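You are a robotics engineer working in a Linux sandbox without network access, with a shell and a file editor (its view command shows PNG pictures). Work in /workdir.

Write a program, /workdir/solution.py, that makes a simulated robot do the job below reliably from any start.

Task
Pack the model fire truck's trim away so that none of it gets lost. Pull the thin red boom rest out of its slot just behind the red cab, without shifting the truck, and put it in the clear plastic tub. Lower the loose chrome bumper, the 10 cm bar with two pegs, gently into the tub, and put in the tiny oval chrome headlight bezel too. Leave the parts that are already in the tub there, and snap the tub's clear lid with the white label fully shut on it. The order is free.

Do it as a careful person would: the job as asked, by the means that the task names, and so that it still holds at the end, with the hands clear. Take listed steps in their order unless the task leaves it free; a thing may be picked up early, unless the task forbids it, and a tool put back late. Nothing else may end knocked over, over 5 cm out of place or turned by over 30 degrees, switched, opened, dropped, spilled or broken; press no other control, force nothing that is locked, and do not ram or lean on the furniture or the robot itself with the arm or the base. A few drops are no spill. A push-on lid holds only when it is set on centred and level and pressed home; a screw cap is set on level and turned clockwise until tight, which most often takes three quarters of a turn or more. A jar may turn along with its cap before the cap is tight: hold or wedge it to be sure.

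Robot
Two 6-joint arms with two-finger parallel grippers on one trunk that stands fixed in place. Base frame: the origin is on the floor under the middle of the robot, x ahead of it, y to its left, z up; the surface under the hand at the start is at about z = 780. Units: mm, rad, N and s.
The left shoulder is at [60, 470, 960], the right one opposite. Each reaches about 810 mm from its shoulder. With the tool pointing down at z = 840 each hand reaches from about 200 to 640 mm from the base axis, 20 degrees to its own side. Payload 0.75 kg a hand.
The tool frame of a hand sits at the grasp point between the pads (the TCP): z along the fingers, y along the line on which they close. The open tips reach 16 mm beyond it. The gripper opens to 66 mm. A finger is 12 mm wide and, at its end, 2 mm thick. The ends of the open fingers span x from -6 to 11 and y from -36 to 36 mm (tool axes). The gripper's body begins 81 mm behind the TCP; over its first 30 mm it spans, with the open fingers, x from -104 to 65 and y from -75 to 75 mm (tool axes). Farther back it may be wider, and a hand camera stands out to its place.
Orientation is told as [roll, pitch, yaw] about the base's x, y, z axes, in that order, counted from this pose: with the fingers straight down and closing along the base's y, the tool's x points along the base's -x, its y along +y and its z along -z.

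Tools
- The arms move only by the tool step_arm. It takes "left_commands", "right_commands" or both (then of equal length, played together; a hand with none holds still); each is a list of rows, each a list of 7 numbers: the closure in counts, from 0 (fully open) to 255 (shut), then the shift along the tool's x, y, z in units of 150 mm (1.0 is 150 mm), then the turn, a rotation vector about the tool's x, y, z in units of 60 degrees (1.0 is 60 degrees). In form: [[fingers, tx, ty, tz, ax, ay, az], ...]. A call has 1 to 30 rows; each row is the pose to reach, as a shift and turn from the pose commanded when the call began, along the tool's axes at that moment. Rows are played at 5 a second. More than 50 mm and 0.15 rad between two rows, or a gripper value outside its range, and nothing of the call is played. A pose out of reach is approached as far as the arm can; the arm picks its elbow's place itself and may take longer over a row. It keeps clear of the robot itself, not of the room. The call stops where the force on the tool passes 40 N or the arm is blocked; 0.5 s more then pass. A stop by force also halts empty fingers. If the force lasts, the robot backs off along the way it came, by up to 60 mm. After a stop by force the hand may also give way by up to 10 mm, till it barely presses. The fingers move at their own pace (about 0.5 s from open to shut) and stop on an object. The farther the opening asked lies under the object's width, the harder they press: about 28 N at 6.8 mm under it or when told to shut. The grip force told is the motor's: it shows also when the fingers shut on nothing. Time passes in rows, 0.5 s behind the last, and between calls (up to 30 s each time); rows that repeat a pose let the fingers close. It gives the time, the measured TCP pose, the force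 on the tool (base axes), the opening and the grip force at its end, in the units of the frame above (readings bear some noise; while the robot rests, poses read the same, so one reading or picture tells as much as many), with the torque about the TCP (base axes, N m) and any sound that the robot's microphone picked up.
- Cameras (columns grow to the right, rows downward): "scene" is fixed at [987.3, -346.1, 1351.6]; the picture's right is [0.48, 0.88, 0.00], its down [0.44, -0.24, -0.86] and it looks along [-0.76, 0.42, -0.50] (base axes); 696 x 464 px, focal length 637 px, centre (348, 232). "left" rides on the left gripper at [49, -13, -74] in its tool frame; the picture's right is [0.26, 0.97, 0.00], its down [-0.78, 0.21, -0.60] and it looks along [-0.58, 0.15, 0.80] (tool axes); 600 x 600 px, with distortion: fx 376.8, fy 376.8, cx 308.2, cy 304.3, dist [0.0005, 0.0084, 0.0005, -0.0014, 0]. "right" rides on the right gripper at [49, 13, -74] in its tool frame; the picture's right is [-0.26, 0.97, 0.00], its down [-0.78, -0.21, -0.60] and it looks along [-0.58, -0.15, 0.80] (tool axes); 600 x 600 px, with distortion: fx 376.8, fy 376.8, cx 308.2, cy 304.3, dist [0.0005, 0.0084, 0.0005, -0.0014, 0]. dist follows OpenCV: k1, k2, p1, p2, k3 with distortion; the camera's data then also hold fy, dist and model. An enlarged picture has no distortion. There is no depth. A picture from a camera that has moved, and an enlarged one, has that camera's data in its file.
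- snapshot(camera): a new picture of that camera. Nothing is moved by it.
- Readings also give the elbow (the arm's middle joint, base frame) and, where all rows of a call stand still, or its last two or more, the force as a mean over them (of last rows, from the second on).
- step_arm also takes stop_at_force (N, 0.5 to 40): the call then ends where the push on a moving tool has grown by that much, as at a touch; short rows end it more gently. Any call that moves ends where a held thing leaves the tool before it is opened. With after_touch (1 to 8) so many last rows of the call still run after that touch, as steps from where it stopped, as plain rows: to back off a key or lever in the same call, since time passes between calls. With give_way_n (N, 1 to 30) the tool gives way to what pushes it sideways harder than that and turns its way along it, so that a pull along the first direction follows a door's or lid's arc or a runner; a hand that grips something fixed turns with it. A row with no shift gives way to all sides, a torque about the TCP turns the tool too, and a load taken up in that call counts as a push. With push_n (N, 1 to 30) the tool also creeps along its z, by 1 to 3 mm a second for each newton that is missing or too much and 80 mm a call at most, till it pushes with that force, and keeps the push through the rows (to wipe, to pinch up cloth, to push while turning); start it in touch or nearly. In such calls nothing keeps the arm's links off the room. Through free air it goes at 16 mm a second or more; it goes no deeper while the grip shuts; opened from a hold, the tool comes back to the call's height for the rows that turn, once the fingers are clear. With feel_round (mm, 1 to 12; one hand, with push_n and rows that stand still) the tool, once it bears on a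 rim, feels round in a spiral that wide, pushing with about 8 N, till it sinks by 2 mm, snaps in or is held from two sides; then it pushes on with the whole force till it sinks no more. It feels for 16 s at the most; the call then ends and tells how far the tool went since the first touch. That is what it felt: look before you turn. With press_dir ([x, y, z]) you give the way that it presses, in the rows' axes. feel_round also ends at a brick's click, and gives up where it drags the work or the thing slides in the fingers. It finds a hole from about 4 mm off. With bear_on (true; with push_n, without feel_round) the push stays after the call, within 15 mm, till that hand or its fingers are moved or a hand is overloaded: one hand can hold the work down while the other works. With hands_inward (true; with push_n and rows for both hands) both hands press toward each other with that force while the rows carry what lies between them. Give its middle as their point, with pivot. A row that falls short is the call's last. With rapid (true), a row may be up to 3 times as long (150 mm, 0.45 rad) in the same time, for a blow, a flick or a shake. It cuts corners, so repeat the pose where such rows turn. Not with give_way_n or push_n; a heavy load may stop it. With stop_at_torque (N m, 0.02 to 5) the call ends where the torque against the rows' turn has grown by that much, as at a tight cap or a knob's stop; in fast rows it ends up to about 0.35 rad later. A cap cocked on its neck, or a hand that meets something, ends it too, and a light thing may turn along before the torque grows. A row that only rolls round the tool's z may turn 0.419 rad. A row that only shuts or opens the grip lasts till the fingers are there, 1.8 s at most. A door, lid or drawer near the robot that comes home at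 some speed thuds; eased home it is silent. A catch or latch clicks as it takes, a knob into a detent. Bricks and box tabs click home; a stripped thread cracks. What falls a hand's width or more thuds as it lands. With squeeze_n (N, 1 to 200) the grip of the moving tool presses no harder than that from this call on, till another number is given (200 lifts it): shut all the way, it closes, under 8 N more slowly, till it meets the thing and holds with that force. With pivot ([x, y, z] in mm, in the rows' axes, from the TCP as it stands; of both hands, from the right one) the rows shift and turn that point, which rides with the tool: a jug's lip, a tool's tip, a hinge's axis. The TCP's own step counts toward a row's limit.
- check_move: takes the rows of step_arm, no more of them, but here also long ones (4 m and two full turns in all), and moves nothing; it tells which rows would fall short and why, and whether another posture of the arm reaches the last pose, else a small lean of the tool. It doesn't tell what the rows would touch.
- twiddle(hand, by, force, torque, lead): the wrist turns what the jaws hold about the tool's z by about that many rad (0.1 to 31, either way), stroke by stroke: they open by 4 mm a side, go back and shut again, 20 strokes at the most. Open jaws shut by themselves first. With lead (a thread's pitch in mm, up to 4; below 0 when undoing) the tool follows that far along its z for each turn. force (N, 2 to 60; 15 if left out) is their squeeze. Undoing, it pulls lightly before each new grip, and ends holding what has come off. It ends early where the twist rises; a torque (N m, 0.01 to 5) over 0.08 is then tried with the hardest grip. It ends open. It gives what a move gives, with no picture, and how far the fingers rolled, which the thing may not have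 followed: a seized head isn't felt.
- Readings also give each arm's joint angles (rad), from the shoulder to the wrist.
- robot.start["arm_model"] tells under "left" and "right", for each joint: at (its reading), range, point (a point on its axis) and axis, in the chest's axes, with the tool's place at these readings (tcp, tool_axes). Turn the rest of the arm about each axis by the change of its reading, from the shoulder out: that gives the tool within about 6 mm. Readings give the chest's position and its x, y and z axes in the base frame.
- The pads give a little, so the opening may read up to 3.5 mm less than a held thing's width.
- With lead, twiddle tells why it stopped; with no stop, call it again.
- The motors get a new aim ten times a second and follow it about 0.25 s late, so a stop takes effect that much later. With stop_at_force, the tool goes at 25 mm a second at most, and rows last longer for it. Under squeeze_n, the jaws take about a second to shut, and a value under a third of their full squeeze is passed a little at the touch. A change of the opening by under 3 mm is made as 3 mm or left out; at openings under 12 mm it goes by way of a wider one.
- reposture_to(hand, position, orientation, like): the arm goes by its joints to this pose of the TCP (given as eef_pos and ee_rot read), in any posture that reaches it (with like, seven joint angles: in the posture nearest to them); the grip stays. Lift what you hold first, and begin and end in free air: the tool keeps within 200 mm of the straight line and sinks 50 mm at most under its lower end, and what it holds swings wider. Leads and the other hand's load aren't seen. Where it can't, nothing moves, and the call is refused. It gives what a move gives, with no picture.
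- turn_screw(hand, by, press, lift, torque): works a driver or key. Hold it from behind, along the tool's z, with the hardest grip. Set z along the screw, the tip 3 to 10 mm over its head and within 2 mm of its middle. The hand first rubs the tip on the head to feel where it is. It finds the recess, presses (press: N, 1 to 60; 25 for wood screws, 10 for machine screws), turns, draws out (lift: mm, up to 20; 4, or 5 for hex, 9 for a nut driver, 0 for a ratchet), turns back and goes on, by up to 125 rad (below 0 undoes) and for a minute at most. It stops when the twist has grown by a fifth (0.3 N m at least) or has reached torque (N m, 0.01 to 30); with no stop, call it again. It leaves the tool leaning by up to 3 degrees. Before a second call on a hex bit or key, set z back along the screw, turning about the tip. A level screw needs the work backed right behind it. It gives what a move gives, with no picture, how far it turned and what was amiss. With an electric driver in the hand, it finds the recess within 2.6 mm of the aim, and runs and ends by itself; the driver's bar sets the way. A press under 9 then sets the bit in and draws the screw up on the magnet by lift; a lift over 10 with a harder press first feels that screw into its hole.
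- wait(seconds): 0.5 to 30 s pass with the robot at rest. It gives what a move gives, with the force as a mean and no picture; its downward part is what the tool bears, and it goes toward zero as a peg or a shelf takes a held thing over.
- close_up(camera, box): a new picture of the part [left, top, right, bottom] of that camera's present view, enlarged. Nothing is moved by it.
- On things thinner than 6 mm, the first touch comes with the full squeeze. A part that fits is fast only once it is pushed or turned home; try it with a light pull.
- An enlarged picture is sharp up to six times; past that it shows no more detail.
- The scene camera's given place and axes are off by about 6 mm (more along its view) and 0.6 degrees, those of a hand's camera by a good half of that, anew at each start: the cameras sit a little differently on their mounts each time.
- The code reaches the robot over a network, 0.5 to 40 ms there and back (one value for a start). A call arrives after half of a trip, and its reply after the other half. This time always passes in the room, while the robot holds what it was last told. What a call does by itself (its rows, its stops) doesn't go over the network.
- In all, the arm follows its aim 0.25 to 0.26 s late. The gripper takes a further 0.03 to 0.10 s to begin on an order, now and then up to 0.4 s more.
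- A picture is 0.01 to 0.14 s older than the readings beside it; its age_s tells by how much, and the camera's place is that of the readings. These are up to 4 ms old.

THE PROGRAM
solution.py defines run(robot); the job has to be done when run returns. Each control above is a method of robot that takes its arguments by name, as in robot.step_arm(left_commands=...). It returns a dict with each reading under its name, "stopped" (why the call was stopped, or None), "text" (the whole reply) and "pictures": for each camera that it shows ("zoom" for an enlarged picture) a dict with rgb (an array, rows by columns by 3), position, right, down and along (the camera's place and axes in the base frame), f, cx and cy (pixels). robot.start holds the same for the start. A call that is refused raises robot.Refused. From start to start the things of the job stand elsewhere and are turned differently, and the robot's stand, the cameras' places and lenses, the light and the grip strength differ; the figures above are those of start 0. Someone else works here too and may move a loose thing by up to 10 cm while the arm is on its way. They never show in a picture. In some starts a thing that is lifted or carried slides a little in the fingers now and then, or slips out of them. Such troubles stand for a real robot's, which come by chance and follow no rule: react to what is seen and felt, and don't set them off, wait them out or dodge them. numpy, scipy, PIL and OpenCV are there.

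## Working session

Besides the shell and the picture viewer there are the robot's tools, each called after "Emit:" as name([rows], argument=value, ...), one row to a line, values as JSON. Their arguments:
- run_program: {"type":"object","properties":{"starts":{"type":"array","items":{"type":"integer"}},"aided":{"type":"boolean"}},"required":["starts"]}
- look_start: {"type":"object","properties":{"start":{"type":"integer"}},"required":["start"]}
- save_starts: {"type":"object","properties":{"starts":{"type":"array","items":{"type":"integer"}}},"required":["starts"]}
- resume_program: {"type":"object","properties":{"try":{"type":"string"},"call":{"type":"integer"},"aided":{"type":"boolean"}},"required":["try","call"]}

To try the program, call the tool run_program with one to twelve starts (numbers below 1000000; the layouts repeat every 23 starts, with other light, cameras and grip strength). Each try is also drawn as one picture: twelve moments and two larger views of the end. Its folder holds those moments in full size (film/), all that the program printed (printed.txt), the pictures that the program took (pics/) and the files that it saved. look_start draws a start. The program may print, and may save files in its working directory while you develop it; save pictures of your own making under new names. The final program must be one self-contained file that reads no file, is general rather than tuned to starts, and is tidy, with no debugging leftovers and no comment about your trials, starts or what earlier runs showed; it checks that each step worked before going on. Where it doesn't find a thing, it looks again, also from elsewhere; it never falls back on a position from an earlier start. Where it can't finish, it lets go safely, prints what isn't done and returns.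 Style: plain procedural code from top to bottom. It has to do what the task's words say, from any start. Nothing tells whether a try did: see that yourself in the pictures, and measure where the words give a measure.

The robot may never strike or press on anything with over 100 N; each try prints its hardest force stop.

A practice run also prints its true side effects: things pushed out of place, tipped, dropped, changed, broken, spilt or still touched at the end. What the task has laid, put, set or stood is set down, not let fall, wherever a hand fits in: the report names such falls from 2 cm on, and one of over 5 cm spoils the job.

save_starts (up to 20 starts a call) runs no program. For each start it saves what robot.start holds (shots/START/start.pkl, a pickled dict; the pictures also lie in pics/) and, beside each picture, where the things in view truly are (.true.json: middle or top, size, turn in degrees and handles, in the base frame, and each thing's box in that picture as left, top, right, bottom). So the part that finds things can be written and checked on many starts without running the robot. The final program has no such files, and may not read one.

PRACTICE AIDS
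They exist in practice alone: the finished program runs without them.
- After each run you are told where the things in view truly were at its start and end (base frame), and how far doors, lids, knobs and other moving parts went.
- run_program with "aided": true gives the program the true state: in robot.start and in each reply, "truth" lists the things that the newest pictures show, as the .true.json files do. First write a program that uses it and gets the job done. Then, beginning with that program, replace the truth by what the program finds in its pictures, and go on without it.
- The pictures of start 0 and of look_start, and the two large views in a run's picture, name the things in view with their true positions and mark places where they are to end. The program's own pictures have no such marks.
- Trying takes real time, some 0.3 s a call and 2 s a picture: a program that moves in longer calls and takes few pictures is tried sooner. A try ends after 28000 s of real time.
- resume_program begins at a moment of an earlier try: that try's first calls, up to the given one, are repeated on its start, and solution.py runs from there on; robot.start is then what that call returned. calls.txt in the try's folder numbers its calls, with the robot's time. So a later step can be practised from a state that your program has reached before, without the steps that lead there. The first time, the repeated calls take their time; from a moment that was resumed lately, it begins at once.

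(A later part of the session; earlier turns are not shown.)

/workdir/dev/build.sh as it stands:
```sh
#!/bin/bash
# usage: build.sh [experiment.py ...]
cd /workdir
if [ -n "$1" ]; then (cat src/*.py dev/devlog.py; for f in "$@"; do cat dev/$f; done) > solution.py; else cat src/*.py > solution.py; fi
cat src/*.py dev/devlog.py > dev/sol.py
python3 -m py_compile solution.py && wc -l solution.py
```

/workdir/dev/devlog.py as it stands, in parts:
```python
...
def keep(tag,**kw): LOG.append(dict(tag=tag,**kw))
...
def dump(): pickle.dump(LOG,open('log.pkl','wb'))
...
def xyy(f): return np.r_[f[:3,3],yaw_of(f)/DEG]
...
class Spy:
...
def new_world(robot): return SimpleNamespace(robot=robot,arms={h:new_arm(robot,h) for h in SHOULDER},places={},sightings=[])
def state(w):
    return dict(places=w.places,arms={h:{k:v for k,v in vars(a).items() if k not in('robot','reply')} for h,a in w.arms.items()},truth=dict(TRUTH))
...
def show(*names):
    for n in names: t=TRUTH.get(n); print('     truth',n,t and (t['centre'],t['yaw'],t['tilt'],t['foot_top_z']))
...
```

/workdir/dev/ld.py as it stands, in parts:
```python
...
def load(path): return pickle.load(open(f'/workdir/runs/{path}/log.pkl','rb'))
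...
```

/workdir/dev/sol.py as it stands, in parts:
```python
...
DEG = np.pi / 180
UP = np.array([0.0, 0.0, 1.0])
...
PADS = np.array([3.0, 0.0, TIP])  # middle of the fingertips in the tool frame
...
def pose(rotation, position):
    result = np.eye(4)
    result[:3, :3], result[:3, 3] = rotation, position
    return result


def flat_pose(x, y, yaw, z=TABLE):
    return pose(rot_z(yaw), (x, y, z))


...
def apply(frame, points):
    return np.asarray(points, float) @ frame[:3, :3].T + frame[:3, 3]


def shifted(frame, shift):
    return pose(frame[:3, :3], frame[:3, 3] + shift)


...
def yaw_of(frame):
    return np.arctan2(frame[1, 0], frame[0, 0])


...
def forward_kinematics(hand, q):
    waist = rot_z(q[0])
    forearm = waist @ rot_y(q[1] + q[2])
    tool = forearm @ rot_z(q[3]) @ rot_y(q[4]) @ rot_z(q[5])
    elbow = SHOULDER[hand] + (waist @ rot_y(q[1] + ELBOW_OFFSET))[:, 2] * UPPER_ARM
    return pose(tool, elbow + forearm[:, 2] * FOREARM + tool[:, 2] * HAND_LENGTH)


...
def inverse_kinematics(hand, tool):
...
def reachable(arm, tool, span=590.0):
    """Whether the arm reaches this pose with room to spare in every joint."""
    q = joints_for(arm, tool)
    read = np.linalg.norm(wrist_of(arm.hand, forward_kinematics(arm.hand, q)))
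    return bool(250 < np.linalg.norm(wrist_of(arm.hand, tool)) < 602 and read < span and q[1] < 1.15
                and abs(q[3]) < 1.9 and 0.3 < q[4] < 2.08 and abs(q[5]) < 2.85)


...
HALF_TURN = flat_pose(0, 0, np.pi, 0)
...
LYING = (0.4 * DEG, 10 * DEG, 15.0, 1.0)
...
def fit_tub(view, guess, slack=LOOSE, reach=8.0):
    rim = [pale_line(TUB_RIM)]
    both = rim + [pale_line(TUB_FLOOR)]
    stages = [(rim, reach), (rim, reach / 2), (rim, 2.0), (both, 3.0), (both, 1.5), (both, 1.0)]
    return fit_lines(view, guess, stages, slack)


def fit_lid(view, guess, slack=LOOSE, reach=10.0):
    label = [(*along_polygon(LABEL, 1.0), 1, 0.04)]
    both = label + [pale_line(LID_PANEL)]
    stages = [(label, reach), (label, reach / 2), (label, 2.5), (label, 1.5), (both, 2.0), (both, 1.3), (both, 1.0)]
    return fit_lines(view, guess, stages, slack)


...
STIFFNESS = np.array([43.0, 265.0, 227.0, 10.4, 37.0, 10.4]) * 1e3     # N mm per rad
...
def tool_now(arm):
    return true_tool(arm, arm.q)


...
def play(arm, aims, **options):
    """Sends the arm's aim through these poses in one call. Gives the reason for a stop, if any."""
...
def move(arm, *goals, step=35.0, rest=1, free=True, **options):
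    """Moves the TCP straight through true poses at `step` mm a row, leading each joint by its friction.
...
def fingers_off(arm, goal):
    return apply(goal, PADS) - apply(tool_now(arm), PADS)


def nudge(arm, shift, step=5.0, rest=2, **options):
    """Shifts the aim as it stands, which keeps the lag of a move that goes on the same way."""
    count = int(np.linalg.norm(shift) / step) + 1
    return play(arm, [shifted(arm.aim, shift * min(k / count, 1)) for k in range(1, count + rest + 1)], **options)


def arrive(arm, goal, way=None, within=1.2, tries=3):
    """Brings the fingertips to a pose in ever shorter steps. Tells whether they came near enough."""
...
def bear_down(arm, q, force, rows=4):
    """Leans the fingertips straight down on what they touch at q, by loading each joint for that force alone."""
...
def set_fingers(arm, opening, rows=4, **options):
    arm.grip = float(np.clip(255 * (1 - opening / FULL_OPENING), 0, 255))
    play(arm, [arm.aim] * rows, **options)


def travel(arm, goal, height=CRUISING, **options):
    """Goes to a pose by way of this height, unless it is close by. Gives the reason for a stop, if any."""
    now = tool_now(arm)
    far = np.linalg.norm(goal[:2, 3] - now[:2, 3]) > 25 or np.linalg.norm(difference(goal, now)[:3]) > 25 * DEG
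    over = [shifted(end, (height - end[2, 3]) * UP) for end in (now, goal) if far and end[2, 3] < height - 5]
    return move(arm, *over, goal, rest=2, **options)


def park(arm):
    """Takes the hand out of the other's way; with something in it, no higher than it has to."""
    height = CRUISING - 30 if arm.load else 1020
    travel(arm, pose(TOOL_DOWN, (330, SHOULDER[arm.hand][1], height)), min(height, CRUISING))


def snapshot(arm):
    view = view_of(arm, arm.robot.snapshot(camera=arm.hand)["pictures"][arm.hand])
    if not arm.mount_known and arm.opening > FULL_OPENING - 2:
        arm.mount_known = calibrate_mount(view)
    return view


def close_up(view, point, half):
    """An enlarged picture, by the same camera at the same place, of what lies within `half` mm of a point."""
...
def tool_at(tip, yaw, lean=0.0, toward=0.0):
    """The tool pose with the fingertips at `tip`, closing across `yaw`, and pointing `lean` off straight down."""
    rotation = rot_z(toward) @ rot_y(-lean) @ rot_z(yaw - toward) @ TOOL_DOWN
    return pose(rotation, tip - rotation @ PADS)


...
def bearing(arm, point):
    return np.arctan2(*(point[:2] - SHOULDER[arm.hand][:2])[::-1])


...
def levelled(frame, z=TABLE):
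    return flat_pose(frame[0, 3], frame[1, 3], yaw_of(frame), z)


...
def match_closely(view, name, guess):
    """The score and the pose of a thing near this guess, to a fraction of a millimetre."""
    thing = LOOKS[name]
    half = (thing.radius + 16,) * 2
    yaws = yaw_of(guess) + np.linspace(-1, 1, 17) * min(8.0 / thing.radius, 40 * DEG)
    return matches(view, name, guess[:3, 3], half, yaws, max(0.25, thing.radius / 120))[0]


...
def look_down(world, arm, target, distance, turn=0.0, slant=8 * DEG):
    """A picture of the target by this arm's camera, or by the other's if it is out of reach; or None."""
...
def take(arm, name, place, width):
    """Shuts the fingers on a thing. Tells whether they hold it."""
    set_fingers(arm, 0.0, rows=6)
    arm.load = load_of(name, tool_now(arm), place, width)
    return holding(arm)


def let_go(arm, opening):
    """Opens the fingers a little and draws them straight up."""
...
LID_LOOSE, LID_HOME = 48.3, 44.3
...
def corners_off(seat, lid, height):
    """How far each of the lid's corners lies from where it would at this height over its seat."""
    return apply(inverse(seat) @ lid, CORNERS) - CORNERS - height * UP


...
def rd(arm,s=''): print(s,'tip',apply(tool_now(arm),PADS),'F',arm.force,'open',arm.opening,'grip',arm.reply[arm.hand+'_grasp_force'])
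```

```bash
cd /workdir; grep -e 'tub there' runs/022_start4/trace.txt | grep -v '\[1\. *1\.\]' | cut -c1-100; echo; grep -v -e match_closely -e confirm -e best_grasp runs/022_start5/trace.txt | grep -v 'there? fit\[1\. *1\.\]' | cut -c1-165 | sed -n '8,200p'
```

```text
  65   136s   tub there? fit[0. 0.] 0.00
  73   152s    tub there? fit[1.  0.8] 0.87
  77   164s   tub there? fit[0. 0.] 0.00
  84   178s    tub there? fit[1.  0.8] 0.86
  84   178s    tub there? fit[0.9 1. ] 0.95
  88   189s   tub there? fit[0. 0.] 0.00
  95   204s    tub there? fit[1.  0.8] 0.88
  95   204s    tub there? fit[0.9 1. ] 0.97
  99   216s   tub there? fit[0. 0.] 0.00
 106   230s    tub there? fit[1.  0.8] 0.87
 106   230s    tub there? fit[0.9 1. ] 0.96
 141   298s   tub there? fit[0.6 1. ] 0.36
 147   305s   tub there? fit[0. 0.] 0.00
 184   378s   tub there? fit[0. 0.] 0.00
 211   424s   tub there? fit[0. 0.] 0.00
 219   443s    tub there? fit[1.  0.8] 0.86
 219   443s    tub there? fit[0.9 0.9] 0.97
 219   443s    tub there? fit[0.9 1. ] 0.85
 223   455s   tub there? fit[0. 0.] 0.00
 231   474s    tub there? fit[1.  0.8] 0.86
 231   474s    tub there? fit[0.9 1. ] 0.86
 267   539s   tub there? fit[0. 0.] 0.00
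 274   552s    tub there? fit[1.  0.8] 0.87
 274   552s    tub there? fit[1.  0.9] 0.97
 274   552s    tub there? fit[0.9 1. ] 0.85
 310   620s   tub there? fit[0.8 0.8] 0.97
 318   635s   tub there? fit[0.9 0.7] 0.97
 335   666s   tub there? fit[1.  0.7] 0.97

  60   136s    arrive left <367.7 238.8 799.5 y147.9 t0.0> [ 0.6 -0.2 -0.8] -> True off [-0.6  0.4 -0.3] F [-10.   6.   5.]
  62   139s    take left bumper <365.2 240.4 780.0 y-32.1 t0.0> 14.60 -> True tip [366.9 239.3 782.5] open 14.1 F [-10.   8.   2.]
  62   139s   grip_lying  bumper <366.0 238.9 780.0 y-30.9 t0.0> -> left 
  62   139s  pick  bumper -> left 
  63   144s   lift_clear  left -> True 
  65   148s      TRUTH chrome bumper [439.0, 34.0, 859.0] 15.0 1
  65   148s   tub there? fit[0. 0.] 0.00
  68   156s        TRUTH chrome bumper [326.0, 478.0, 886.0] 90.0 0
  68   156s     refit_ring  view tub -> True <380.4 31.0 779.9 y-179.9 t0.0>
  68   156s    find_ring  left tub -> view 
  72   163s    tub there? fit[1.  0.9] 0.91
  72   163s   inspect_tub  -> True (np.int64(1046), None)
  74   176s      !! stopped stopped in row 15 (left hand): the held thing left the tool; the commanded pose is now the measured one []
  74   176s  stow  left -> False 
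  74   176s  put_back  left -> None 
  77   180s       TRUTH chrome bumper [435.0, 276.0, 792.0] 31.0 0
  77   180s    refit_ring  view tub -> True <380.5 30.9 780.1 y-180.0 t0.0>
  77   180s   find_ring  left tub -> view 
  82   190s  inspect_tub  -> True (np.int64(1020), None)
  84   193s   likely_places  (view) bumper -> (<423.0 270.3 780.0 y-57.6 t0.0> <226.5 90.3 780.0 y88.9 t0.0>) 
  93   210s    arrive left <427.2 269.9 799.5 y121.2 t0.0> [ 0.6 -0.2 -0.8] -> True off [-0.6 -0.5 -0.4] F [-10.   5.   3.]
  95   213s    take left bumper <425.6 272.5 780.0 y-58.8 t0.0> 14.60 -> True tip [427.1 272.7 782.7] open 14.1 F [-8.  5.  3.]
  95   213s   grip_lying  bumper <423.0 270.3 780.0 y-57.6 t0.0> -> left 
  95   213s  pick  bumper -> left 
  96   216s   lift_clear  left -> True 
  98   220s      TRUTH chrome bumper [435.0, 35.0, 859.0] 16.0 1
  98   220s   tub there? fit[0. 0.] 0.00
 101   228s        TRUTH chrome bumper [331.0, 478.0, 892.0] 90.0 0
 101   228s     refit_ring  view tub -> True <380.4 31.0 780.1 y-179.9 t0.0>
 101   228s    find_ring  left tub -> view 
 105   235s    tub there? fit[1.  0.9] 0.89
 105   235s    tub there? fit[1.  0.9] 0.87
 105   235s   inspect_tub  -> True (np.int64(1084), None)
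 108   250s      !! stopped stopped in row 11 (left hand): the held thing left the tool; the commanded pose is now the measured one []
 108   250s  stow  left -> False 
 108   250s  put_back  left -> None 
 112   261s       TRUTH chrome bumper [413.0, 32.0, 800.0] -139.0 90
 112   261s    refit_ring  view tub -> True <380.3 30.8 780.0 y180.0 t0.0>
 112   261s   find_ring  left tub -> view 
 117   270s  inspect_tub  -> True (np.int64(2694), None)
 117   270s pack  bumper -> True 
 133   297s    arrive left <611.7 54.5 871.7 y2.2 t47.0> [ 0.6  0.  -0.8] -> True off [-0.5  0.3  1.1] F [-21.  23.   2.]
 134   299s    take left boom rest <638.9 57.1 849.8 y2.2 t90.0> 3.00 -> True tip [627.   54.2 863. ] open 2.6 F [-5.  2.  2.]
 134   299s   grip_in_slot  -> left 
 134   299s  pick  boom rest -> left 
 136   308s   lift_clear  left -> True 
 138   311s      TRUTH boom rest [429.0, 8.0, 868.0] -117.0 34
 138   311s      TRUTH model fire truck [640.0, -47.0, 824.0] -89.0 0
 143   318s   arrive left <411.5 6.6 828.4 y-32.6 t24.0> [-0. -0. -1.] -> True off [ 0.3 -0.4  0.8] F [ 2. -2.  6.]
 144   318s      TRUTH boom rest [428.0, 6.0, 802.0] -117.0 33
 144   318s   tub there? fit[0.7 0.9] 0.36
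 148   324s   let_go left 13.00 -> None tip [418.    7.5 853.7] open 12.5 F [ 4. -6. -7.]
 148   324s  stow  left -> True 
 148   324s  put_back  left -> None 
 152   335s       TRUTH boom rest [413.0, -3.0, 783.0] -107.0 90
 152   335s    refit_ring  view tub -> True <380.4 30.6 780.0 y180.0 t0.0>
 152   335s   find_ring  left tub -> view 
 157   344s  inspect_tub  -> True (np.int64(3842), None)
 157   344s pack  boom rest -> True 
 157   344s   likely_places  (view view view view) bezel -> (<344.0 115.4 780.0 y90.0 t0.0> <228.0 58.9 780.0 y90.0 t0.0> <333.0 266.4 780.0 y30.0 t0.0>) 
 167   363s    arrive left <345.7 114.7 798.5 y85.0 t8.0> [ 0.5 -0.4 -0.8] -> True off [-0.1 -0.7  0.3] F [-9. 10.  4.]
 169   367s    take left bezel <345.7 115.4 780.0 y85.0 t0.0> 7.50 -> True tip [348.9 114.1 780.7] open 6.7 F [-10.  11.   6.]
 169   367s   grip_lying  bezel <344.0 115.4 780.0 y90.0 t0.0> -> left 
 169   367s  pick  bezel -> left 
 170   369s   lift_clear  left -> True 
 173   376s      TRUTH headlight bezel [371.0, 55.0, 848.0] 180.0 8
 173   376s   tub there? fit[0. 0.] 0.00
 176   383s        TRUTH headlight bezel [327.0, 468.0, 882.0] 179.0 8
 176   383s     refit_ring  view tub -> True <380.5 31.0 780.1 y-179.9 t0.0>
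 176   383s    find_ring  left tub -> view 
 180   390s    tub there? fit[1.  0.7] 0.89
 180   390s    tub there? fit[1.  0.9] 0.95
 180   390s    tub there? fit[1.  0.9] 0.86
 180   390s   inspect_tub  -> True (np.int64(4125), None)
 184   402s      TRUTH headlight bezel [378.0, 58.0, 843.0] -180.0 8
 184   402s   tub there? fit[0. 0.] 0.00
 187   409s        TRUTH headlight bezel [326.0, 466.0, 885.0] 179.0 8
 187   409s     refit_ring  view tub -> True <380.7 31.2 780.0 y-179.9 t0.0>
 187   409s    find_ring  left tub -> view 
 191   416s    tub there? fit[1.  0.7] 0.91
 191   416s    tub there? fit[1.  0.9] 0.95
 191   416s    tub there? fit[1.  0.9] 0.87
 191   416s   inspect_tub  -> True (np.int64(4153), None)
 195   429s      TRUTH headlight bezel [369.0, 56.0, 839.0] 15.0 8
 195   429s   tub there? fit[0.5 1. ] 0.28
 200   436s   arrive left <366.8 51.4 799.6 y15.1 t0.0> [-0. -0. -1.] -> True off [ 1.8 -0.6 -0.4] F [-7.  9.  6.]
 201   436s      TRUTH boom rest [414.0, -3.0, 783.0] -34.0 90
 201   436s      TRUTH headlight bezel [366.0, 52.0, 784.0] 15.0 8
 201   436s   tub there? fit[0. 0.] 0.00
 205   442s   let_go left 14.50 -> None tip [366.5  53.  854.4] open 14.7 F [-1.  2. -8.]
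 205   442s  stow  left -> True 
 205   442s  put_back  left -> None 
 208   448s       TRUTH boom rest [413.0, -3.0, 783.0] -101.0 90
 208   448s    refit_ring  view tub -> True <380.2 31.4 780.0 y180.0 t0.0>
 208   448s   find_ring  left tub -> view 
 213   457s  inspect_tub  -> True (np.int64(4003), None)
 213   457s pack  bezel -> True 
 216   464s   refit_ring  view lid -> True <380.7 -148.9 781.2 y0.0 t0.0>
 216   464s  find_ring  right lid -> view 
 216   464s   best_pinch  -> (right <3.0 -61.5 18.0 y180.0 t0.0>) 
 224   476s   arrive right <383.7 -210.9 798.4 y-180.0 t0.3> -> True off [ 0.1 -0.7 -0.2] F [-10.  -8.   5.]
 225   478s   take right lid <380.7 -149.3 780.7 y0.0 t0.3> 7.60 -> True tip [ 381.6 -208.9  782.6] open 7.7 F [-10.  -9.   3.]
 225   478s  grip_lid  -> right 
 229   486s      TRUTH tub lid [382.0, -147.0, 856.0] -90.0 0
 229   486s   refit_ring  view tub -> True <380.4 31.4 780.4 y179.9 t0.0>
 229   486s   see_lid view <380.5 -149.2 850.6 y0.1 t0.4> -> <382.4 -144.5 851.3 y-0.5 t0.4> <-2.1 175.9 70.9 y179.6 t0.4>
 229   486s   corners_off  -> arr [[1.8, -175.4, -1.2], [2.5, -175.4, -1.6], [1.8, -176.4, -0.5], [2.5, -176.4, -1.0]]
 233   491s      TRUTH tub lid [383.0, 27.0, 855.0] -90.0 0
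 233   491s   refit_ring  view tub -> True <380.1 31.3 780.5 y179.9 t0.0>
 233   491s   see_lid view <384.2 29.5 852.9 y0.0 t0.4> -> <382.7 28.7 852.2 y0.5 t0.3> <-2.6 2.5 71.8 y-179.5 t0.3>
 233   491s   corners_off  -> arr [[3.0, -3.2, -0.7], [2.1, -3.2, -0.4], [3.0, -1.9, -0.1], [2.1, -1.9, 0.2]]
 235   494s       !! stopped stopped in row 5 (right hand): the held thing left the tool; the commanded pose is now the measured one []
 235   494s   arrive right <383.6 -32.3 848.2 y179.9 t0.5> -> False off [  4.1  12.2 -18.7] F [-2. -3. -1.]
 236   494s      TRUTH boom rest [413.0, -3.0, 783.0] -98.0 90
 236   494s      TRUTH tub lid [372.0, 15.0, 833.0] -90.0 0
 236   494s   see_lid view <376.4 19.1 849.3 y-0.4 t0.4> -> None 
 236   494s  set_lid_on  right -> False 
 236   494s  put_back  right -> None 
 240   504s   refit_ring  view lid -> False <380.7 -149.3 780.7 y0.0 t0.3>
 254   524s   survey  0.00 370.00 -> None 
 256   528s   refit_ring  view lid -> False <380.7 -149.3 780.7 y0.0 t0.3>
 270   551s   survey  0.70 430.00 -> None 
 272   553s   refit_ring  view lid -> False <380.7 -149.3 780.7 y0.0 t0.3>
 286   576s   survey  -0.70 320.00 -> None 
 288   580s   refit_ring  view lid -> False <380.7 -149.3 780.7 y0.0 t0.3>
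 288   580s  find_ring  right lid -> None 
 288   580s shut_tub  -> False 
```

```bash
cd /workdir; for s in 1; do grep -A400 'pack  bezel' runs/022_start$s/trace.txt | grep -e bear_down -e '!!' -e 'TRUTH tub lid' -e corners_off -e 'TRUTH parts' | sed -e 's/left \[[^]]*\]//' -e 's/(the readings.*//' | cut -c1-150; done; for s in 0 2 3; do echo $s; grep -A400 'set_lid_on' runs/022_start$s/trace.txt | grep -e bear_down -e '!!' -e 'TRUTH tub lid' -e corners_off -e 'TRUTH parts' | sed -e 's/left \[[^]]*\]//' | cut -c1-150; done
```

```text
 168   328s      TRUTH tub lid [379.0, -147.0, 855.0] -89.0 0
 168   328s   corners_off  -> arr [[-177.1, 44.7, -0.4], [-81.9, -24.8, -1.4], [-281.4, -98.2, -0.5], [-186.1, -167.7, -1.5]]
 172   335s      TRUTH tub lid [378.0, 44.0, 856.0] -18.0 1
 172   335s   corners_off  -> arr [[-0.6, -3.2, 1.0], [-0.7, -3.2, 1.3], [-0.6, -3.1, 0.2], [-0.7, -3.1, 0.4]]
 178   342s      TRUTH tub lid [376.0, 45.0, 833.0] -18.0 0
 178   342s   corners_off  -> arr [[-0.8, -0.6, 2.1], [-0.3, -0.6, 1.7], [-0.8, -1.4, 2.2], [-0.3, -1.4, 1.8]]
 186   357s      TRUTH tub lid [376.0, 47.0, 832.0] -18.0 1
 186   357s   corners_off  -> arr [[-0.4, -1.4, 5.4], [0.1, -1.4, 3.5], [-0.4, -2.2, 6.4], [0.1, -2.2, 4.5]]
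 195   373s   bear_down  4 -> None tip [378.7  45.4 829.4] open 0.0 F [-4.  6.  8.]
 196   374s   bear_down  7 -> None tip [378.7  45.4 829.3] open 0.0 F [ 1. -0. 13.]
 197   376s   bear_down  10 -> None tip [378.6  45.3 829.3] open 0.0 F [  9. -12.  18.]
 198   378s   bear_down  13 -> None tip [378.3  45.3 829.3] open 0.0 F [-2.  5. 16.]
 199   380s   bear_down  16 -> None tip [378.3  45.6 829.2] open 0.0 F [ 5. -4. 22.]
 200   381s   bear_down  19 -> None tip [378.   45.7 829.2] open 0.0 F [ 2.  0. 22.]
 201   383s   bear_down  22 -> None tip [377.8  45.8 829.2] open 0.0 F [ 16. -19.  30.]
 202   385s   bear_down  25 -> None tip [377.6  45.7 829. ] open 0.0 F [ 10. -12.  30.]
 203   386s       !! stopped stopped in row 3 (left hand): the force on the tool passed its limit at 40 N 
 203   386s   bear_down  28 -> stopped in row 3 (left hand): the force on the tool passed its limit at 40 N 
 204   388s   bear_down  1.00 -> None tip [376.4  46.5 828.8] open 0.0 F [-10.  13.   0.]
 207   394s      TRUTH tub lid [375.0, 47.0, 829.0] -17.0 0
 207   394s   corners_off  -> arr [[-0.5, -0.1, 2.1], [-0.8, -0.1, 2.1], [-0.5, 0.2, 3.1], [-0.8, 0.2, 3.1]]
 224   423s      TRUTH parts tub [376.0, 45.0, 805.0] 163.0 0
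 224   423s      TRUTH tub lid [377.0, 43.0, 854.0] -17.0 0
 224   423s   corners_off  -> arr [[-2.8, -1.2, -0.7], [-2.7, -1.2, -1.2], [-2.8, -1.3, -0.8], [-2.7, -1.3, -1.2]]
 230   430s      TRUTH tub lid [376.0, 48.0, 834.0] -17.0 1
 230   430s   corners_off  -> arr [[2.1, -0.3, 3.0], [1.3, -0.3, 1.7], [2.1, 0.8, 4.0], [1.3, 0.8, 2.7]]
 238   443s      TRUTH tub lid [377.0, 47.0, 832.0] -17.0 1
 238   443s   corners_off  -> arr [[1.6, -1.1, 4.1], [1.0, -1.2, 2.7], [1.6, -0.1, 7.6], [0.9, -0.1, 6.2]]
 247   458s   bear_down  4 -> None tip [379.5  46.7 829.6] open 0.0 F [-4.  6.  7.]
 248   460s   bear_down  7 -> None tip [379.5  46.5 829.6] open 0.0 F [  9. -14.  16.]
 249   462s   bear_down  10 -> None tip [379.3  46.6 829.6] open 0.0 F [-5.  8. 12.]
 250   464s   bear_down  13 -> None tip [379.2  46.5 829.5] open 0.0 F [-0.  2. 17.]
 251   465s   bear_down  16 -> None tip [379.   46.6 829.1] open 0.0 F [ 6. -6. 21.]
 252   467s   bear_down  19 -> None tip [378.8  46.7 829.1] open 0.0 F [ 5. -5. 22.]
 253   469s   bear_down  22 -> None tip [378.7  46.8 829.1] open 0.0 F [  9. -10.  26.]
 254   470s       !! stopped stopped in row 4 (left hand): the force on the tool passed its limit at 40 N 
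 254   470s   bear_down  25 -> stopped in row 4 (left hand): the force on the tool passed its limit at 40 N 
 255   472s   bear_down  1.00 -> None tip [378.4  46.6 829.6] open 0.0 F [-2.  4.  2.]
 258   478s      TRUTH parts tub [378.0, 47.0, 805.0] 163.0 0
 258   478s      TRUTH tub lid [378.0, 49.0, 832.0] -17.0 1
 258   478s   corners_off  -> arr [[3.9, -1.3, 2.8], [3.7, -1.3, 2.9], [3.9, -1.0, 5.9], [3.6, -1.0, 6.0]]
 275   507s      TRUTH parts tub [380.0, 48.0, 805.0] 163.0 0
 275   507s      TRUTH tub lid [380.0, 48.0, 854.0] -17.0 1
 275   507s   corners_off  -> arr [[-1.3, -0.9, -2.7], [-1.3, -0.9, -2.3], [-1.3, -0.9, 0.6], [-1.3, -0.9, 0.9]]
 281   514s      TRUTH tub lid [380.0, 50.0, 833.0] -17.0 1
 281   514s   corners_off  -> arr [[0.9, 0.0, 2.3], [0.7, -0.0, 0.1], [0.9, 0.4, 4.5], [0.7, 0.4, 2.2]]
 289   527s   corners_off  -> arr [[-0.2, -1.0, 3.1], [-0.2, -1.0, 2.4], [-0.2, -0.9, 6.4], [-0.3, -0.9, 5.8]]
 298   542s   bear_down  4 -> None tip [382.6  49.3 829.1] open 0.0 F [-9. 13.  6.]
 299   544s   bear_down  7 -> None tip [381.8  49.8 828.8] open 0.0 F [-7. 10.  8.]
 300   546s   bear_down  10 -> None tip [381.8  49.8 828.7] open 0.0 F [ 3. -4. 15.]
 301   548s   bear_down  13 -> None tip [381.7  49.7 828.7] open 0.0 F [ 10. -12.  19.]
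 302   549s   bear_down  16 -> None tip [381.5  49.8 828.6] open 0.0 F [ 13. -16.  24.]
 303   551s   bear_down  19 -> None tip [381.4  49.7 828.6] open 0.0 F [ 11. -12.  25.]
 304   553s   bear_down  22 -> None tip [381.4  49.8 828.6] open 0.0 F [ 9. -9. 26.]
 305   554s       !! stopped stopped in row 4 (left hand): the force on the tool passed its limit at 40 N 
 305   554s   bear_down  25 -> stopped in row 4 (left hand): the force on the tool passed its limit at 40 N 
 306   556s   bear_down  1.00 -> None tip [381.1  49.4 829.1] open 0.0 F [ 5. -9.  8.]
 309   562s      TRUTH parts tub [378.0, 47.0, 805.0] 163.0 0
 309   562s   corners_off  -> arr [[-0.6, 1.3, 2.9], [-0.5, 1.3, 2.9], [-0.6, 1.2, 5.8], [-0.6, 1.2, 5.8]]
 326   591s      TRUTH tub lid [380.0, 47.0, 854.0] -17.0 1
 326   591s   corners_off  -> arr [[-1.2, -0.8, -3.3], [-0.9, -0.8, -3.2], [-1.3, -1.3, -0.1], [-1.0, -1.3, 0.0]]
 332   598s      TRUTH parts tub [380.0, 47.0, 805.0] 163.0 0
 332   598s      TRUTH tub lid [380.0, 49.0, 834.0] -16.0 1
 332   598s   corners_off  -> arr [[2.0, -1.7, 2.5], [0.6, -1.8, 1.3], [1.9, 0.4, 4.1], [0.5, 0.4, 2.8]]
 340   610s      TRUTH tub lid [381.0, 48.0, 832.0] -16.0 1
 340   610s   corners_off  -> arr [[1.0, -2.6, 4.8], [-0.1, -2.6, 2.7], [1.0, -0.8, 7.7], [-0.2, -0.8, 5.6]]
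 349   626s   bear_down  4 -> None tip [382.1  48.7 826.3] open 0.0 F [-1.  3.  8.]
 350   628s   bear_down  7 -> None tip [382.   48.6 826.3] open 0.0 F [-0.  2. 12.]
 351   630s   bear_down  10 -> None tip [381.7  48.5 826.2] open 0.0 F [  9. -10.  17.]
 352   631s       !! stopped None ['heard: snap']
 352   631s   bear_down  13 -> None tip [381.4  48.9 825.5] open 0.0 F [-1.  5. 14.]
 353   633s   bear_down  1.00 -> None tip [381.3  49.2 825.5] open 0.0 F [ 1. -1.  4.]
 356   639s      TRUTH tub lid [379.0, 48.0, 828.0] -17.0 0
 356   639s   corners_off  -> arr [[-0.8, 1.0, 0.2], [-0.5, 1.0, 0.4], [-0.8, 0.6, 1.1], [-0.5, 0.6, 1.2]]
0
 187   354s      TRUTH tub lid [412.0, 40.0, 829.0] -124.0 0
 187   354s   corners_off  -> arr [[-0.3, 0.6, 2.0], [0.2, 0.6, 2.3], [-0.3, -0.1, 1.1], [0.2, -0.1, 1.5]]
 196   370s   bear_down  4 -> None tip [409.4  39.  827.2] open 0.0 F [ 6. -9. 11.]
 197   372s   bear_down  7 -> None tip [409.1  39.5 827.1] open 0.0 F [  8. -10.  14.]
 198   373s   bear_down  10 -> None tip [408.8  40.  827.1] open 0.0 F [ 5. -6. 13.]
 199   375s   bear_down  13 -> None tip [408.2  40.8 827.1] open 0.0 F [ 11. -14.  17.]
 200   377s   bear_down  16 -> None tip [408.  41. 827.] open 0.0 F [ 12. -14.  20.]
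 201   378s   bear_down  19 -> None tip [406.6  42.  826.8] open 0.0 F [ 17. -21.  23.]
 202   380s       !! stopped None ['heard: snap']
 202   380s   bear_down  22 -> None tip [405.1  43.8 825.7] open 0.0 F [ 10. -12.  23.]
 203   382s   bear_down  1.00 -> None tip [404.6  44.8 826.1] open 0.0 F [-1.  0.  2.]
 206   388s      TRUTH parts tub [406.0, 46.0, 805.0] -124.0 0
 206   388s      TRUTH tub lid [406.0, 46.0, 828.0] -124.0 0
 206   388s   corners_off  -> arr [[-7.4, 1.5, 0.6], [-7.6, 1.5, 0.9], [-7.4, 1.7, -0.0], [-7.6, 1.7, 0.3]]
2
 191   369s      TRUTH tub lid [405.0, 39.0, 832.0] -171.0 1
 191   369s   corners_off  -> arr [[-0.5, -0.8, 5.0], [-1.1, -0.8, 5.0], [-0.5, 0.1, 2.5], [-1.1, 0.1, 2.5]]
 200   385s   bear_down  4 -> None tip [404.2  39.1 826.9] open 0.0 F [ 12. -16.  12.]
 201   387s   bear_down  7 -> None tip [403.7  39.9 827. ] open 0.0 F [ 13. -15.  15.]
 202   389s   bear_down  10 -> None tip [403.6  40.1 827. ] open 0.0 F [ 5. -8. 13.]
 203   390s   bear_down  13 -> None tip [403.3  41.2 827. ] open 0.0 F [  9. -12.  17.]
 204   392s   bear_down  16 -> None tip [402.2  43.3 826.7] open 0.0 F [ 5. -7. 20.]
 205   394s   bear_down  19 -> None tip [401.7  44.  826.5] open 0.0 F [ 10. -14.  21.]
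 206   396s       !! stopped None ['heard: snap']
 206   396s   bear_down  22 -> None tip [400.2  46.8 825.7] open 0.0 F [ 12. -17.  26.]
 207   397s   bear_down  1.00 -> None tip [399.7  48.  825.9] open 0.0 F [-2.  2.  1.]
 210   404s      TRUTH parts tub [400.0, 49.0, 805.0] -171.0 0
 210   404s      TRUTH tub lid [400.0, 49.0, 828.0] -171.0 0
 210   404s   corners_off  -> arr [[-10.6, -4.0, 0.5], [-10.5, -4.0, 0.7], [-10.6, -4.0, -0.2], [-10.5, -4.0, -0.1]]
3
 192   358s      TRUTH tub lid [369.0, 36.0, 829.0] -80.0 0
 192   358s   corners_off  -> arr [[-1.2, -0.8, 1.3], [-1.2, -0.8, 1.9], [-1.2, -0.7, 1.3], [-1.2, -0.7, 1.9]]
 201   373s   bear_down  4 -> None tip [362.   36.2 826.4] open 0.0 F [-9. 12.  6.]
 202   375s   bear_down  7 -> None tip [362.   36.5 826.3] open 0.0 F [-5.  6. 10.]
 203   377s   bear_down  10 -> None tip [362.2  36.6 826.2] open 0.0 F [ 6. -9. 16.]
 204   378s   bear_down  13 -> None tip [362.2  36.9 826.2] open 0.0 F [ 3. -4. 18.]
 205   380s   bear_down  16 -> None tip [362.3  36.9 826.1] open 0.0 F [-3.  3. 17.]
 206   382s       !! stopped None ['heard: snap']
 206   382s   bear_down  19 -> None tip [362.1  37.7 824.8] open 0.0 F [-4.  4. 18.]
 207   384s   bear_down  1.00 -> None tip [361.3  37.5 825.5] open 0.0 F [ 3. -4.  4.]
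 210   390s      TRUTH parts tub [369.0, 38.0, 805.0] -80.0 0
 210   390s      TRUTH tub lid [369.0, 38.0, 828.0] -80.0 0
 210   390s   corners_off  -> arr [[-1.5, 1.0, 0.2], [-0.8, 1.0, 0.8], [-1.5, -0.1, 0.2], [-0.8, -0.1, 0.8]]
```

```bash
cd /workdir; cat >> dev/devlog.py <<'E'
def resume_world(robot,path):
    S=[e for e in pickle.load(open(f'/workdir/runs/{path}/log.pkl','rb')) if e['tag']=='state'][-1]
    w=new_world(robot); w.places=dict(S['places']); w.last_seen={}; w.views=[]; w.truck=flat_pose(638,53+S['truth']['boom rest']['centre'][1]*0,0); w.taken=None
    for k,v in S['truth'].items(): TRUTH.setdefault(k,v)
    for h,a in w.arms.items():
        s=S['arms'][h]; a.errors,a.mount,a.mount_known=s['errors'],s['mount'],True
        a.grip=255*(1-a.opening/66) if a.opening>20 else 255.0
    return w
E
cat > dev/exp_g.py <<'E'
def run(robot):
    robot=Spy(robot); w=resume_world(robot,'022_start4'); L=w.arms['left']
    try:
        w.places['lid']=flat_pose(380,-100,0)
        tub=w.places['tub']; guess=flat_pose(373,106,-83*DEG,781)
        v=look_down(w,L,guess[:3,3],200)
        s,p=match_closely(close_up(v,guess[:3,3],30),'bezel',guess); print(s,xyy(p)); show('headlight bezel')
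        tools=[tool_at(p[:3,3],yaw_of(p)+k) for k in (0,np.pi)]; tool=[t for t in tools if reachable(L,t)][0]
        travel(L,shifted(tool,70*UP)); set_fingers(L,19); print(arrive(L,shifted(tool,1.5*UP),-UP,tries=2),fingers_off(L,tool)); nudge(L,-3.5*UP,step=2)
        print(take(L,'bezel',p,7.5),L.opening)
        move(L,shifted(tool,40*UP),step=8); snapshot(L); show('headlight bezel')
        arrive(L,shifted(tool,1*UP),-UP,tries=1); nudge(L,-2*UP,step=1); let_go(L,14.5); snapshot(L); show('headlight bezel'); park(L)
    finally:
        keep('state',**state(w)); dump()
E
dev/build.sh exp_g.py
```

```text
1570 solution.py
```

Emit:
resume_program(try="runs/022_start4", call=284, aided=true)

```text
start 4: the program ran to its end; ended at 621 s after 30 calls; force stops 0; side effects: bezel was dropped, not set down; headlight bezel was let fall 6 cm into its place; picture: runs/023_start4/film.png
truly, at the start (base frame, mm): boom rest middle [638.0, 103.0, 854.0], turned -89.0 degrees; parts tub middle [380.0, 80.0, 805.0], turned -90.0 degrees; chrome bumper middle [388.0, 217.0, 792.0], turned 62.0 degrees; headlight bezel middle [264.0, 225.0, 782.0], turned -83.0 degrees; model extinguisher middle [339.0, 97.0, 785.0], turned -94.0 degrees; roof beacon middle [397.0, 100.0, 786.0], turned -94.0 degrees; model extinguisher middle [337.0, 75.0, 785.0], turned -84.0 degrees; roof beacon middle [395.0, 68.0, 786.0], turned -94.0 degrees; tub lid middle [380.0, -100.0, 783.0], turned -90.0 degrees; front left wheel middle [595.0, 154.0, 804.0], turned to -0.0 degrees (shut 0.0, open 360.0); truck cab middle [637.0, 178.0, 841.0], turned -89.0 degrees; model fire truck middle [640.0, 1.0, 824.0], turned -89.0 degrees; rear left wheel middle [608.0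, -125.0, 804.0], turned to -0.0 degrees (shut 0.0, open 360.0)
truly, at the end (base frame, mm): boom rest middle [360.0, 44.0, 795.0], turned 106.0 degrees; parts tub middle [379.0, 83.0, 805.0], turned -89.0 degrees; chrome bumper middle [417.0, 85.0, 794.0], turned -149.0 degrees; headlight bezel middle [369.0, 112.0, 783.0], turned 138.0 degrees; wax tin middle [555.0, -430.0, 787.0], turned -90.0 degrees; dusting brush middle [507.0, -634.0, 785.0], turned -89.0 degrees; cement brush middle [545.0, -611.0, 783.0], turned -92.0 degrees; wide paint brush middle [580.0, -612.0, 784.0], turned -86.0 degrees; fine paint brush middle [612.0, -611.0, 783.0], turned -89.0 degrees; mixing cup middle [670.0, -520.0, 801.0], turned -90.0 degrees; tub lid middle [380.0, -100.0, 783.0], turned -90.0 degrees; mixing cup middle [695.0, -590.0, 801.0], turned -90.0 degrees; model extinguisher middle [338.0, 100.0, 785.0], turned -94.0 degrees; roof beacon middle [396.0, 104.0, 786.0], turned -95.0 degrees
truly, parts that move: front left wheel turns from 0 (shut) to 360 (open) degrees: -0 at the start, -5.6 to 1.5 on the way, -5.6 at the end; rear left wheel turns from 0 (shut) to 360 (open) degrees: -0 at the start, -5.6 to 1.5 on the way, -5.6 at the end; clothes peg leg turns from 0 (shut) to 14 (open) degrees: -0 at the start, -0 to -0 on the way, -0 at the end
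0.3998318016529083 [373.5 106.5 781.  -43. ]
     truth headlight bezel ([372.0, 110.0, 783.0], -173.0, 0, [781.0, 786.0])
True [-0.  -0.1 -2.4]
True 6.6
     truth headlight bezel ([371.0, 112.0, 826.0], 137.0, 7, [823.0, 829.0])
     truth headlight bezel ([369.0, 112.0, 783.0], 138.0, 0, [781.0, 786.0])
```

```bash
cd /workdir; for s in 0 1 2 3 4 5; do echo == $s; grep -e ' take .*False' -e 'confirm.*None' runs/022_start$s/trace.txt | cut -c1-150; done; sed -n '12,32p' runs/022_start0/trace.txt | cut -c1-160; sed -n '50,62p' runs/022_start0/calls.txt | cut -c1-200
```

```text
== 0
== 1
== 2
== 3
== 4
== 5
  50   111s   likely_places  (view view view view) bumper -> (<372.0 191.8 780.0 y177.9 t0.0>) 
  50   111s    best_grasp  bumper <372.0 191.8 780.0 y177.9 t0.0> -> (left <372.7 191.7 799.0 y177.9 t8.0> [ 0.6 -0.3 -0.8]) 
  53   128s     match_closely view bumper <368.5 191.3 780.0 y-173.2 t0.0> -> (0.55 <369.8 189.8 780.0 y-178.0 t0.0>) 
  53   128s    confirm  view bumper [372.  191.8 780. ] (110 110) -> <369.8 189.8 780.0 y-178.0 t0.0> 
  59   137s    arrive left <370.6 189.8 800.5 y-178.0 t8.0> [ 0.6 -0.3 -0.8] -> True off [0.4 0.8 0.5] F [-10.   8.   5.]
  61   140s    take left bumper <369.8 189.8 780.0 y-178.0 t0.0> 14.60 -> True tip [371.6 189.1 782.3] open 14.0 F [-9.  9.  3.]
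  61   140s   grip_lying  bumper <372.0 191.8 780.0 y177.9 t0.0> -> left 
  61   140s  pick  bumper -> left 
  62   142s   lift_clear  left -> True 
  65   149s      TRUTH chrome bumper [449.0, 18.0, 859.0] 175.0 0
  65   149s   tub there? fit[0.8 0.8] 0.33
  70   156s   arrive left <454.6 17.2 800.7 y86.2 t8.0> [-0. -0. -1.] -> True off [ 1.4  0.5 -0.5] F [ 4. -6.  6.]
  71   156s      TRUTH chrome bumper [445.0, 17.0, 795.0] 175.0 1
  71   156s   tub there? fit[0. 0.] 0.00
  75   162s   let_go left 21.60 -> None tip [452.6  17.8 853.2] open 21.2 F [-3.  3. -9.]
  75   162s  stow  left -> True 
  75   162s  put_back  left -> None 
  78   167s    refit_ring  view tub -> True <409.3 40.7 779.9 y146.2 t0.0>
  78   167s   find_ring  left tub -> view 
  82   175s   tub there? fit[1. 1.] 0.97
  82   175s   tub there? fit[1. 1.] 0.88
50 111.0 s snapshot
51 127.8 s step_arm
52 127.8 s snapshot
53 128.0 s close_up
54 129.9 s step_arm
55 131.0 s step_arm
56 132.7 s step_arm
57 134.1 s step_arm
58 135.4 s step_arm
59 136.7 s step_arm
60 137.8 s step_arm
61 139.8 s step_arm
62 142.2 s step_arm
```

```bash
cd /workdir; sed -n '183,192p' runs/022_start1/calls.txt; grep -n -e 'see_lid' -e 'refit_ring' runs/022_start1/trace.txt | sed -n '1,40p' | cut -c1-170 | grep -e ' 17[0-9] ' -e ' 18[0-9] ' -e ' 23[0-9] ' -e ' 22[0-9] '
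cat > dev/exp_h.py <<'E'
def leaning(arm, q, force):
    heights = [apply(forward_kinematics(arm.hand, q + 1e-4 * turn), PADS) for turn in np.vstack([np.zeros(6), np.eye(6)])]
    J=(np.array(heights[1:]) - heights[0]) / 1e-4
    return J@force / STIFFNESS
def run(robot):
    robot=Spy(robot); robot.start.setdefault('pictures',{}); w=resume_world(robot,'022_start1'); L=w.arms['left']; R=w.arms['right']
    try:
        tub=flat_pose(379.5,45.5,(162+90)*DEG)
        def look(s):
            v=snapshot(R); t=fit_tub(v,tub,LYING,4); l=max((fit_lid(v,shifted(tub@k,48*UP)) for k in(np.eye(4),HALF_TURN)),key=lambda f:f.support.min()); l=fit_lid(v,l.pose,reach=3.0)
            seat=levelled(t.pose); seat=seat if seat[:3,0]@l.pose[:3,0]>0 else seat@HALF_TURN
            print(s,xyy(t.pose),t.support,corners_off(seat,l.pose,LID_HOME).round(1).tolist()); show('tub lid','parts tub'); return l.pose
        lid=look('before'); top=lid[:3,3]+1.5*UP; tool=tool_at(top,bearing(L,top))
        travel(L,shifted(tool,50*UP)); set_fingers(L,0.0); arrive(L,shifted(tool,2*UP),within=2.0,tries=1); move(L,shifted(tool,-2*UP),step=2,free=False); rd(L,'touch')
        print('call',robot.n)
        q=L.q; bear_down(L,q,2.0); rd(L,'bear'); base=inverse_kinematics('left',L.aim)
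        for amp in (4,7,10,13,16):
            aims=[]
            for a in np.arange(1,13)*2*np.pi/12:
                d=np.zeros(6); d[0]=1.6*amp*np.cos(a)/550; d[4]=0.45*amp*np.sin(a)/215
                aims.append(forward_kinematics('left',base+d))
            for k in range(4):
                play(L,aims[3*k:3*k+3]); print('  ',amp,k,apply(tool_now(L),PADS)-top)
            look(amp)
    finally:
        keep('state',**state(w)); dump()
E
dev/build.sh exp_h.py
```

```text
183 352.4 s step_arm
184 354.9 s step_arm
185 356.6 s step_arm
186 356.6 s snapshot
187 360.7 s step_arm
188 362.8 s step_arm
189 363.9 s step_arm
190 365.7 s step_arm
191 367.2 s step_arm
192 368.5 s step_arm
98: 172   335s   refit_ring  view tub -> True <376.4 47.5 780.0 y73.0 t0.0>
99: 172   335s   see_lid view <377.9 46.9 855.0 y72.7 t0.4> -> <379.2 45.9 852.7 y73.0 t0.3> <-0.6 -3.1 72.7 y0.0 t0.3>
104: 178   342s   see_lid view <376.9 47.3 830.3 y72.8 t0.3> -> <377.2 46.7 830.3 y72.7 t0.2> <-0.5 -1.0 50.3 y-0.3 t0.2>
111: 186   357s   see_lid view <377.2 46.7 830.3 y72.7 t0.2> -> <378.1 46.8 829.3 y72.7 t1.1> <-0.1 -1.8 49.3 y-0.3 t1.1>
144: 224   423s   refit_ring  view tub -> True <377.9 46.5 780.5 y73.0 t0.0>
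145: 224   423s   see_lid view <376.2 45.8 849.4 y73.0 t0.3> -> <378.3 43.5 851.5 y73.0 t0.2> <-2.8 -1.3 71.0 y-0.0 t0.2>
150: 230   430s   see_lid view <378.0 46.9 832.4 y73.3 t0.6> -> <378.2 48.2 831.6 y73.4 t0.8> <1.7 0.2 51.1 y0.4 t0.8>
157: 238   443s   see_lid view <378.2 48.2 831.6 y73.4 t0.8> -> <378.9 47.5 829.9 y73.4 t1.6> <1.3 -0.6 49.4 y0.4 t1.6>
1582 solution.py
```

Emit:
resume_program(try="runs/022_start1", call=186, aided=true)

```text
start 1: the program ran to its end; ended at 395 s after 35 calls; force stops 0; side effects: parts tub was pushed out of place; parts tub/cap is still touched; picture: runs/024_start1/film.png
truly, at the start (base frame, mm): boom rest middle [638.0, 53.0, 854.0], turned -89.0 degrees; parts tub middle [378.0, 47.0, 805.0], turned 162.0 degrees; chrome bumper middle [458.0, 224.0, 792.0], turned 156.0 degrees; headlight bezel middle [248.0, 230.0, 782.0], turned -175.0 degrees; model extinguisher middle [386.0, 89.0, 785.0], turned 168.0 degrees; dusting brush middle [507.0, -684.0, 785.0], turned -89.0 degrees; model extinguisher middle [407.0, 81.0, 785.0], turned 158.0 degrees; roof beacon middle [362.0, 37.0, 786.0], turned 158.0 degrees; roof beacon middle [392.0, 25.0, 786.0], turned 158.0 degrees; cement brush middle [545.0, -661.0, 783.0], turned -92.0 degrees; wide paint brush middle [580.0, -662.0, 784.0], turned -86.0 degrees; fine paint brush middle [612.0, -661.0, 783.0], turned -89.0 degrees; wax tin middle [555.0, -480.0, 787.0], turned -90.0 degrees; front left wheel middle [595.0, 104.0, 804.0], turned to -0.0 degrees (shut 0.0, open 360.0); truck cab middle [637.0, 128.0, 841.0], turned -89.0 degrees; sanding block middle [600.0, -850.0, 791.0], turned -20.0 degrees
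truly, at the end (base frame, mm): boom rest middle [394.0, 98.0, 783.0], turned -1.0 degrees; parts tub middle [425.0, 76.0, 805.0], turned 170.0 degrees; chrome bumper middle [423.0, 21.0, 794.0], turned -85.0 degrees; headlight bezel middle [444.0, 83.0, 783.0], turned -99.0 degrees; tub lid middle [425.0, 76.0, 829.0], turned -10.0 degrees; roof beacon middle [417.0, 62.0, 786.0], turned 161.0 degrees; roof beacon middle [447.0, 55.0, 786.0], turned 160.0 degrees; model extinguisher middle [431.0, 120.0, 785.0], turned 176.0 degrees; model extinguisher middle [452.0, 115.0, 785.0], turned 166.0 degrees; front left wheel middle [595.0, 103.0, 804.0], turned to 1.3 degrees (shut 0.0, open 360.0); model fire truck middle [640.0, -50.0, 824.0], turned -89.0 degrees; truck cab middle [637.0, 128.0, 841.0], turned -89.0 degrees; rear left wheel middle [608.0, -175.0, 804.0], turned to 1.3 degrees (shut 0.0, open 360.0); mirror head middle [752.0, 130.0, 785.0], turned -90.0 degrees; mirror head middle [774.0, 158.0, 785.0], turned -90.0 degrees; mirror stay middle [803.0, 141.0, 785.0], turned -90.0 degrees
truly, parts that move: front left wheel turns from 0 (shut) to 360 (open) degrees: -0 at the start, -0 to 5.6 on the way, 1.3 at the end; clothes peg leg turns from 0 (shut) to 14 (open) degrees: -0 at the start, -0 to -0 on the way, -0 at the end; clothes peg leg turns from 0 (shut) to 14 (open) degrees: -0 at the start, -0 to -0 on the way, -0 at the end; clothes peg leg turns from 0 (shut) to 14 (open) degrees: -0 at the start, -0 to -0 on the way, -0 at the end; rear left wheel turns from 0 (shut) to 360 (open) degrees: -0 at the start, -0 to 5.6 on the way, 1.3 at the end; clothes peg leg turns from 0 (shut) to 14 (open) degrees: -0 at the start, -0 to -0 on the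 way, -0 at the end
before [ 381.    45.4  779.5 -110.3] [0.3 0.1] [[3.2, -0.5, 5.5], [-2.0, -0.6, 3.5], [3.0, 7.3, 6.4], [-2.2, 7.2, 4.4]]
     truth tub lid ([376.0, 47.0, 832.0], -18.0, 1, [827.0, 837.0])
     truth parts tub ([375.0, 47.0, 805.0], 162.0, 0, [780.0, 830.0])
touch tip [378.8  47.  829.7] F [-13.1  17.1   0.8] open 0.0 grip 25.5
call 9
bear tip [378.8  47.  829.3] F [ 3.4 -4.8  6.6] open 0.0 grip 25.5
   4 0 [-0.   1.  -1.5]
   4 1 [-3.5 -1.6 -1.5]
   4 2 [-2.5 -2.5 -1.6]
   4 3 [ 1.  -0.7 -1.7]
4 [ 378.7   44.4  780.2 -106.8] [0.4 0.3] [[4.6, -0.9, 5.1], [5.0, -0.9, 3.8], [4.6, -1.6, 5.3], [5.0, -1.6, 4.1]]
     truth tub lid ([379.0, 48.0, 832.0], -17.0, 1, [827.0, 837.0])
     truth parts tub ([378.0, 49.0, 805.0], 163.0, 0, [780.0, 830.0])
   7 0 [-0.1  1.7 -1.5]
   7 1 [-8.5 -3.9 -2.3]
   7 2 [ 0.8 -2.4 -2.6]
   7 3 [ 7.7  5.9 -3.1]
7 [ 381.    46.4  779.7 -106.6] [0.4 0.3] [[6.9, -0.3, 1.3], [6.8, -0.3, 1.5], [6.9, -0.1, 2.4], [6.8, -0.1, 2.6]]
     truth tub lid ([381.0, 52.0, 829.0], -17.0, 0, [826.0, 833.0])
     truth parts tub ([381.0, 52.0, 805.0], 163.0, 0, [780.0, 830.0])
   10 0 [-1.5  4.6 -3.8]
   10 1 [-11.6  -6.1  -3.9]
   10 2 [-1.  -2.5 -4.1]
   10 3 [11.1  9.2 -4.3]
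10 [ 380.8   44.1  780.9 -108.8] [0.2 0.1] [[12.7, -8.6, 5.1], [1.9, -9.3, 9.7], [11.7, 7.2, 12.7], [0.9, 6.5, 17.2]]
     truth tub lid ([393.0, 60.0, 829.0], -16.0, 0, [826.0, 833.0])
     truth parts tub ([393.0, 60.0, 805.0], 164.0, 0, [780.0, 830.0])
   13 0 [-1.9  5.9 -4.1]
   13 1 [-14.6  -8.1  -4. ]
   13 2 [-1.5 -5.2 -4.1]
   13 3 [14.5 12.2 -4.3]
13 [ 379.6   46.8  779.8 -106.2] [0.1 0.1] [[-3.1, -2.9, -0.2], [1.7, -3.0, 0.1], [-3.4, -10.1, -6.5], [1.4, -10.2, -6.1]]
     truth tub lid ([394.0, 58.0, 829.0], -15.0, 0, [826.0, 833.0])
     truth parts tub ([394.0, 57.0, 805.0], 165.0, 0, [780.0, 830.0])
   16 0 [-3.5  7.  -3.6]
   16 1 [-19.9 -10.8  -3.8]
   16 2 [-0.8 -7.3 -3.9]
   16 3 [17.6 13.3 -4.3]
16 [ 378.4   48.   780.  -107.4] [0.1 0.1] [[-8.0, -4.6, 14.5], [-19.0, -5.3, 10.5], [-8.9, 11.7, 11.6], [-19.9, 11.0, 7.7]]
     truth tub lid ([425.0, 76.0, 829.0], -10.0, 0, [826.0, 833.0])
     truth parts tub ([425.0, 76.0, 805.0], 170.0, 0, [780.0, 830.0])
```

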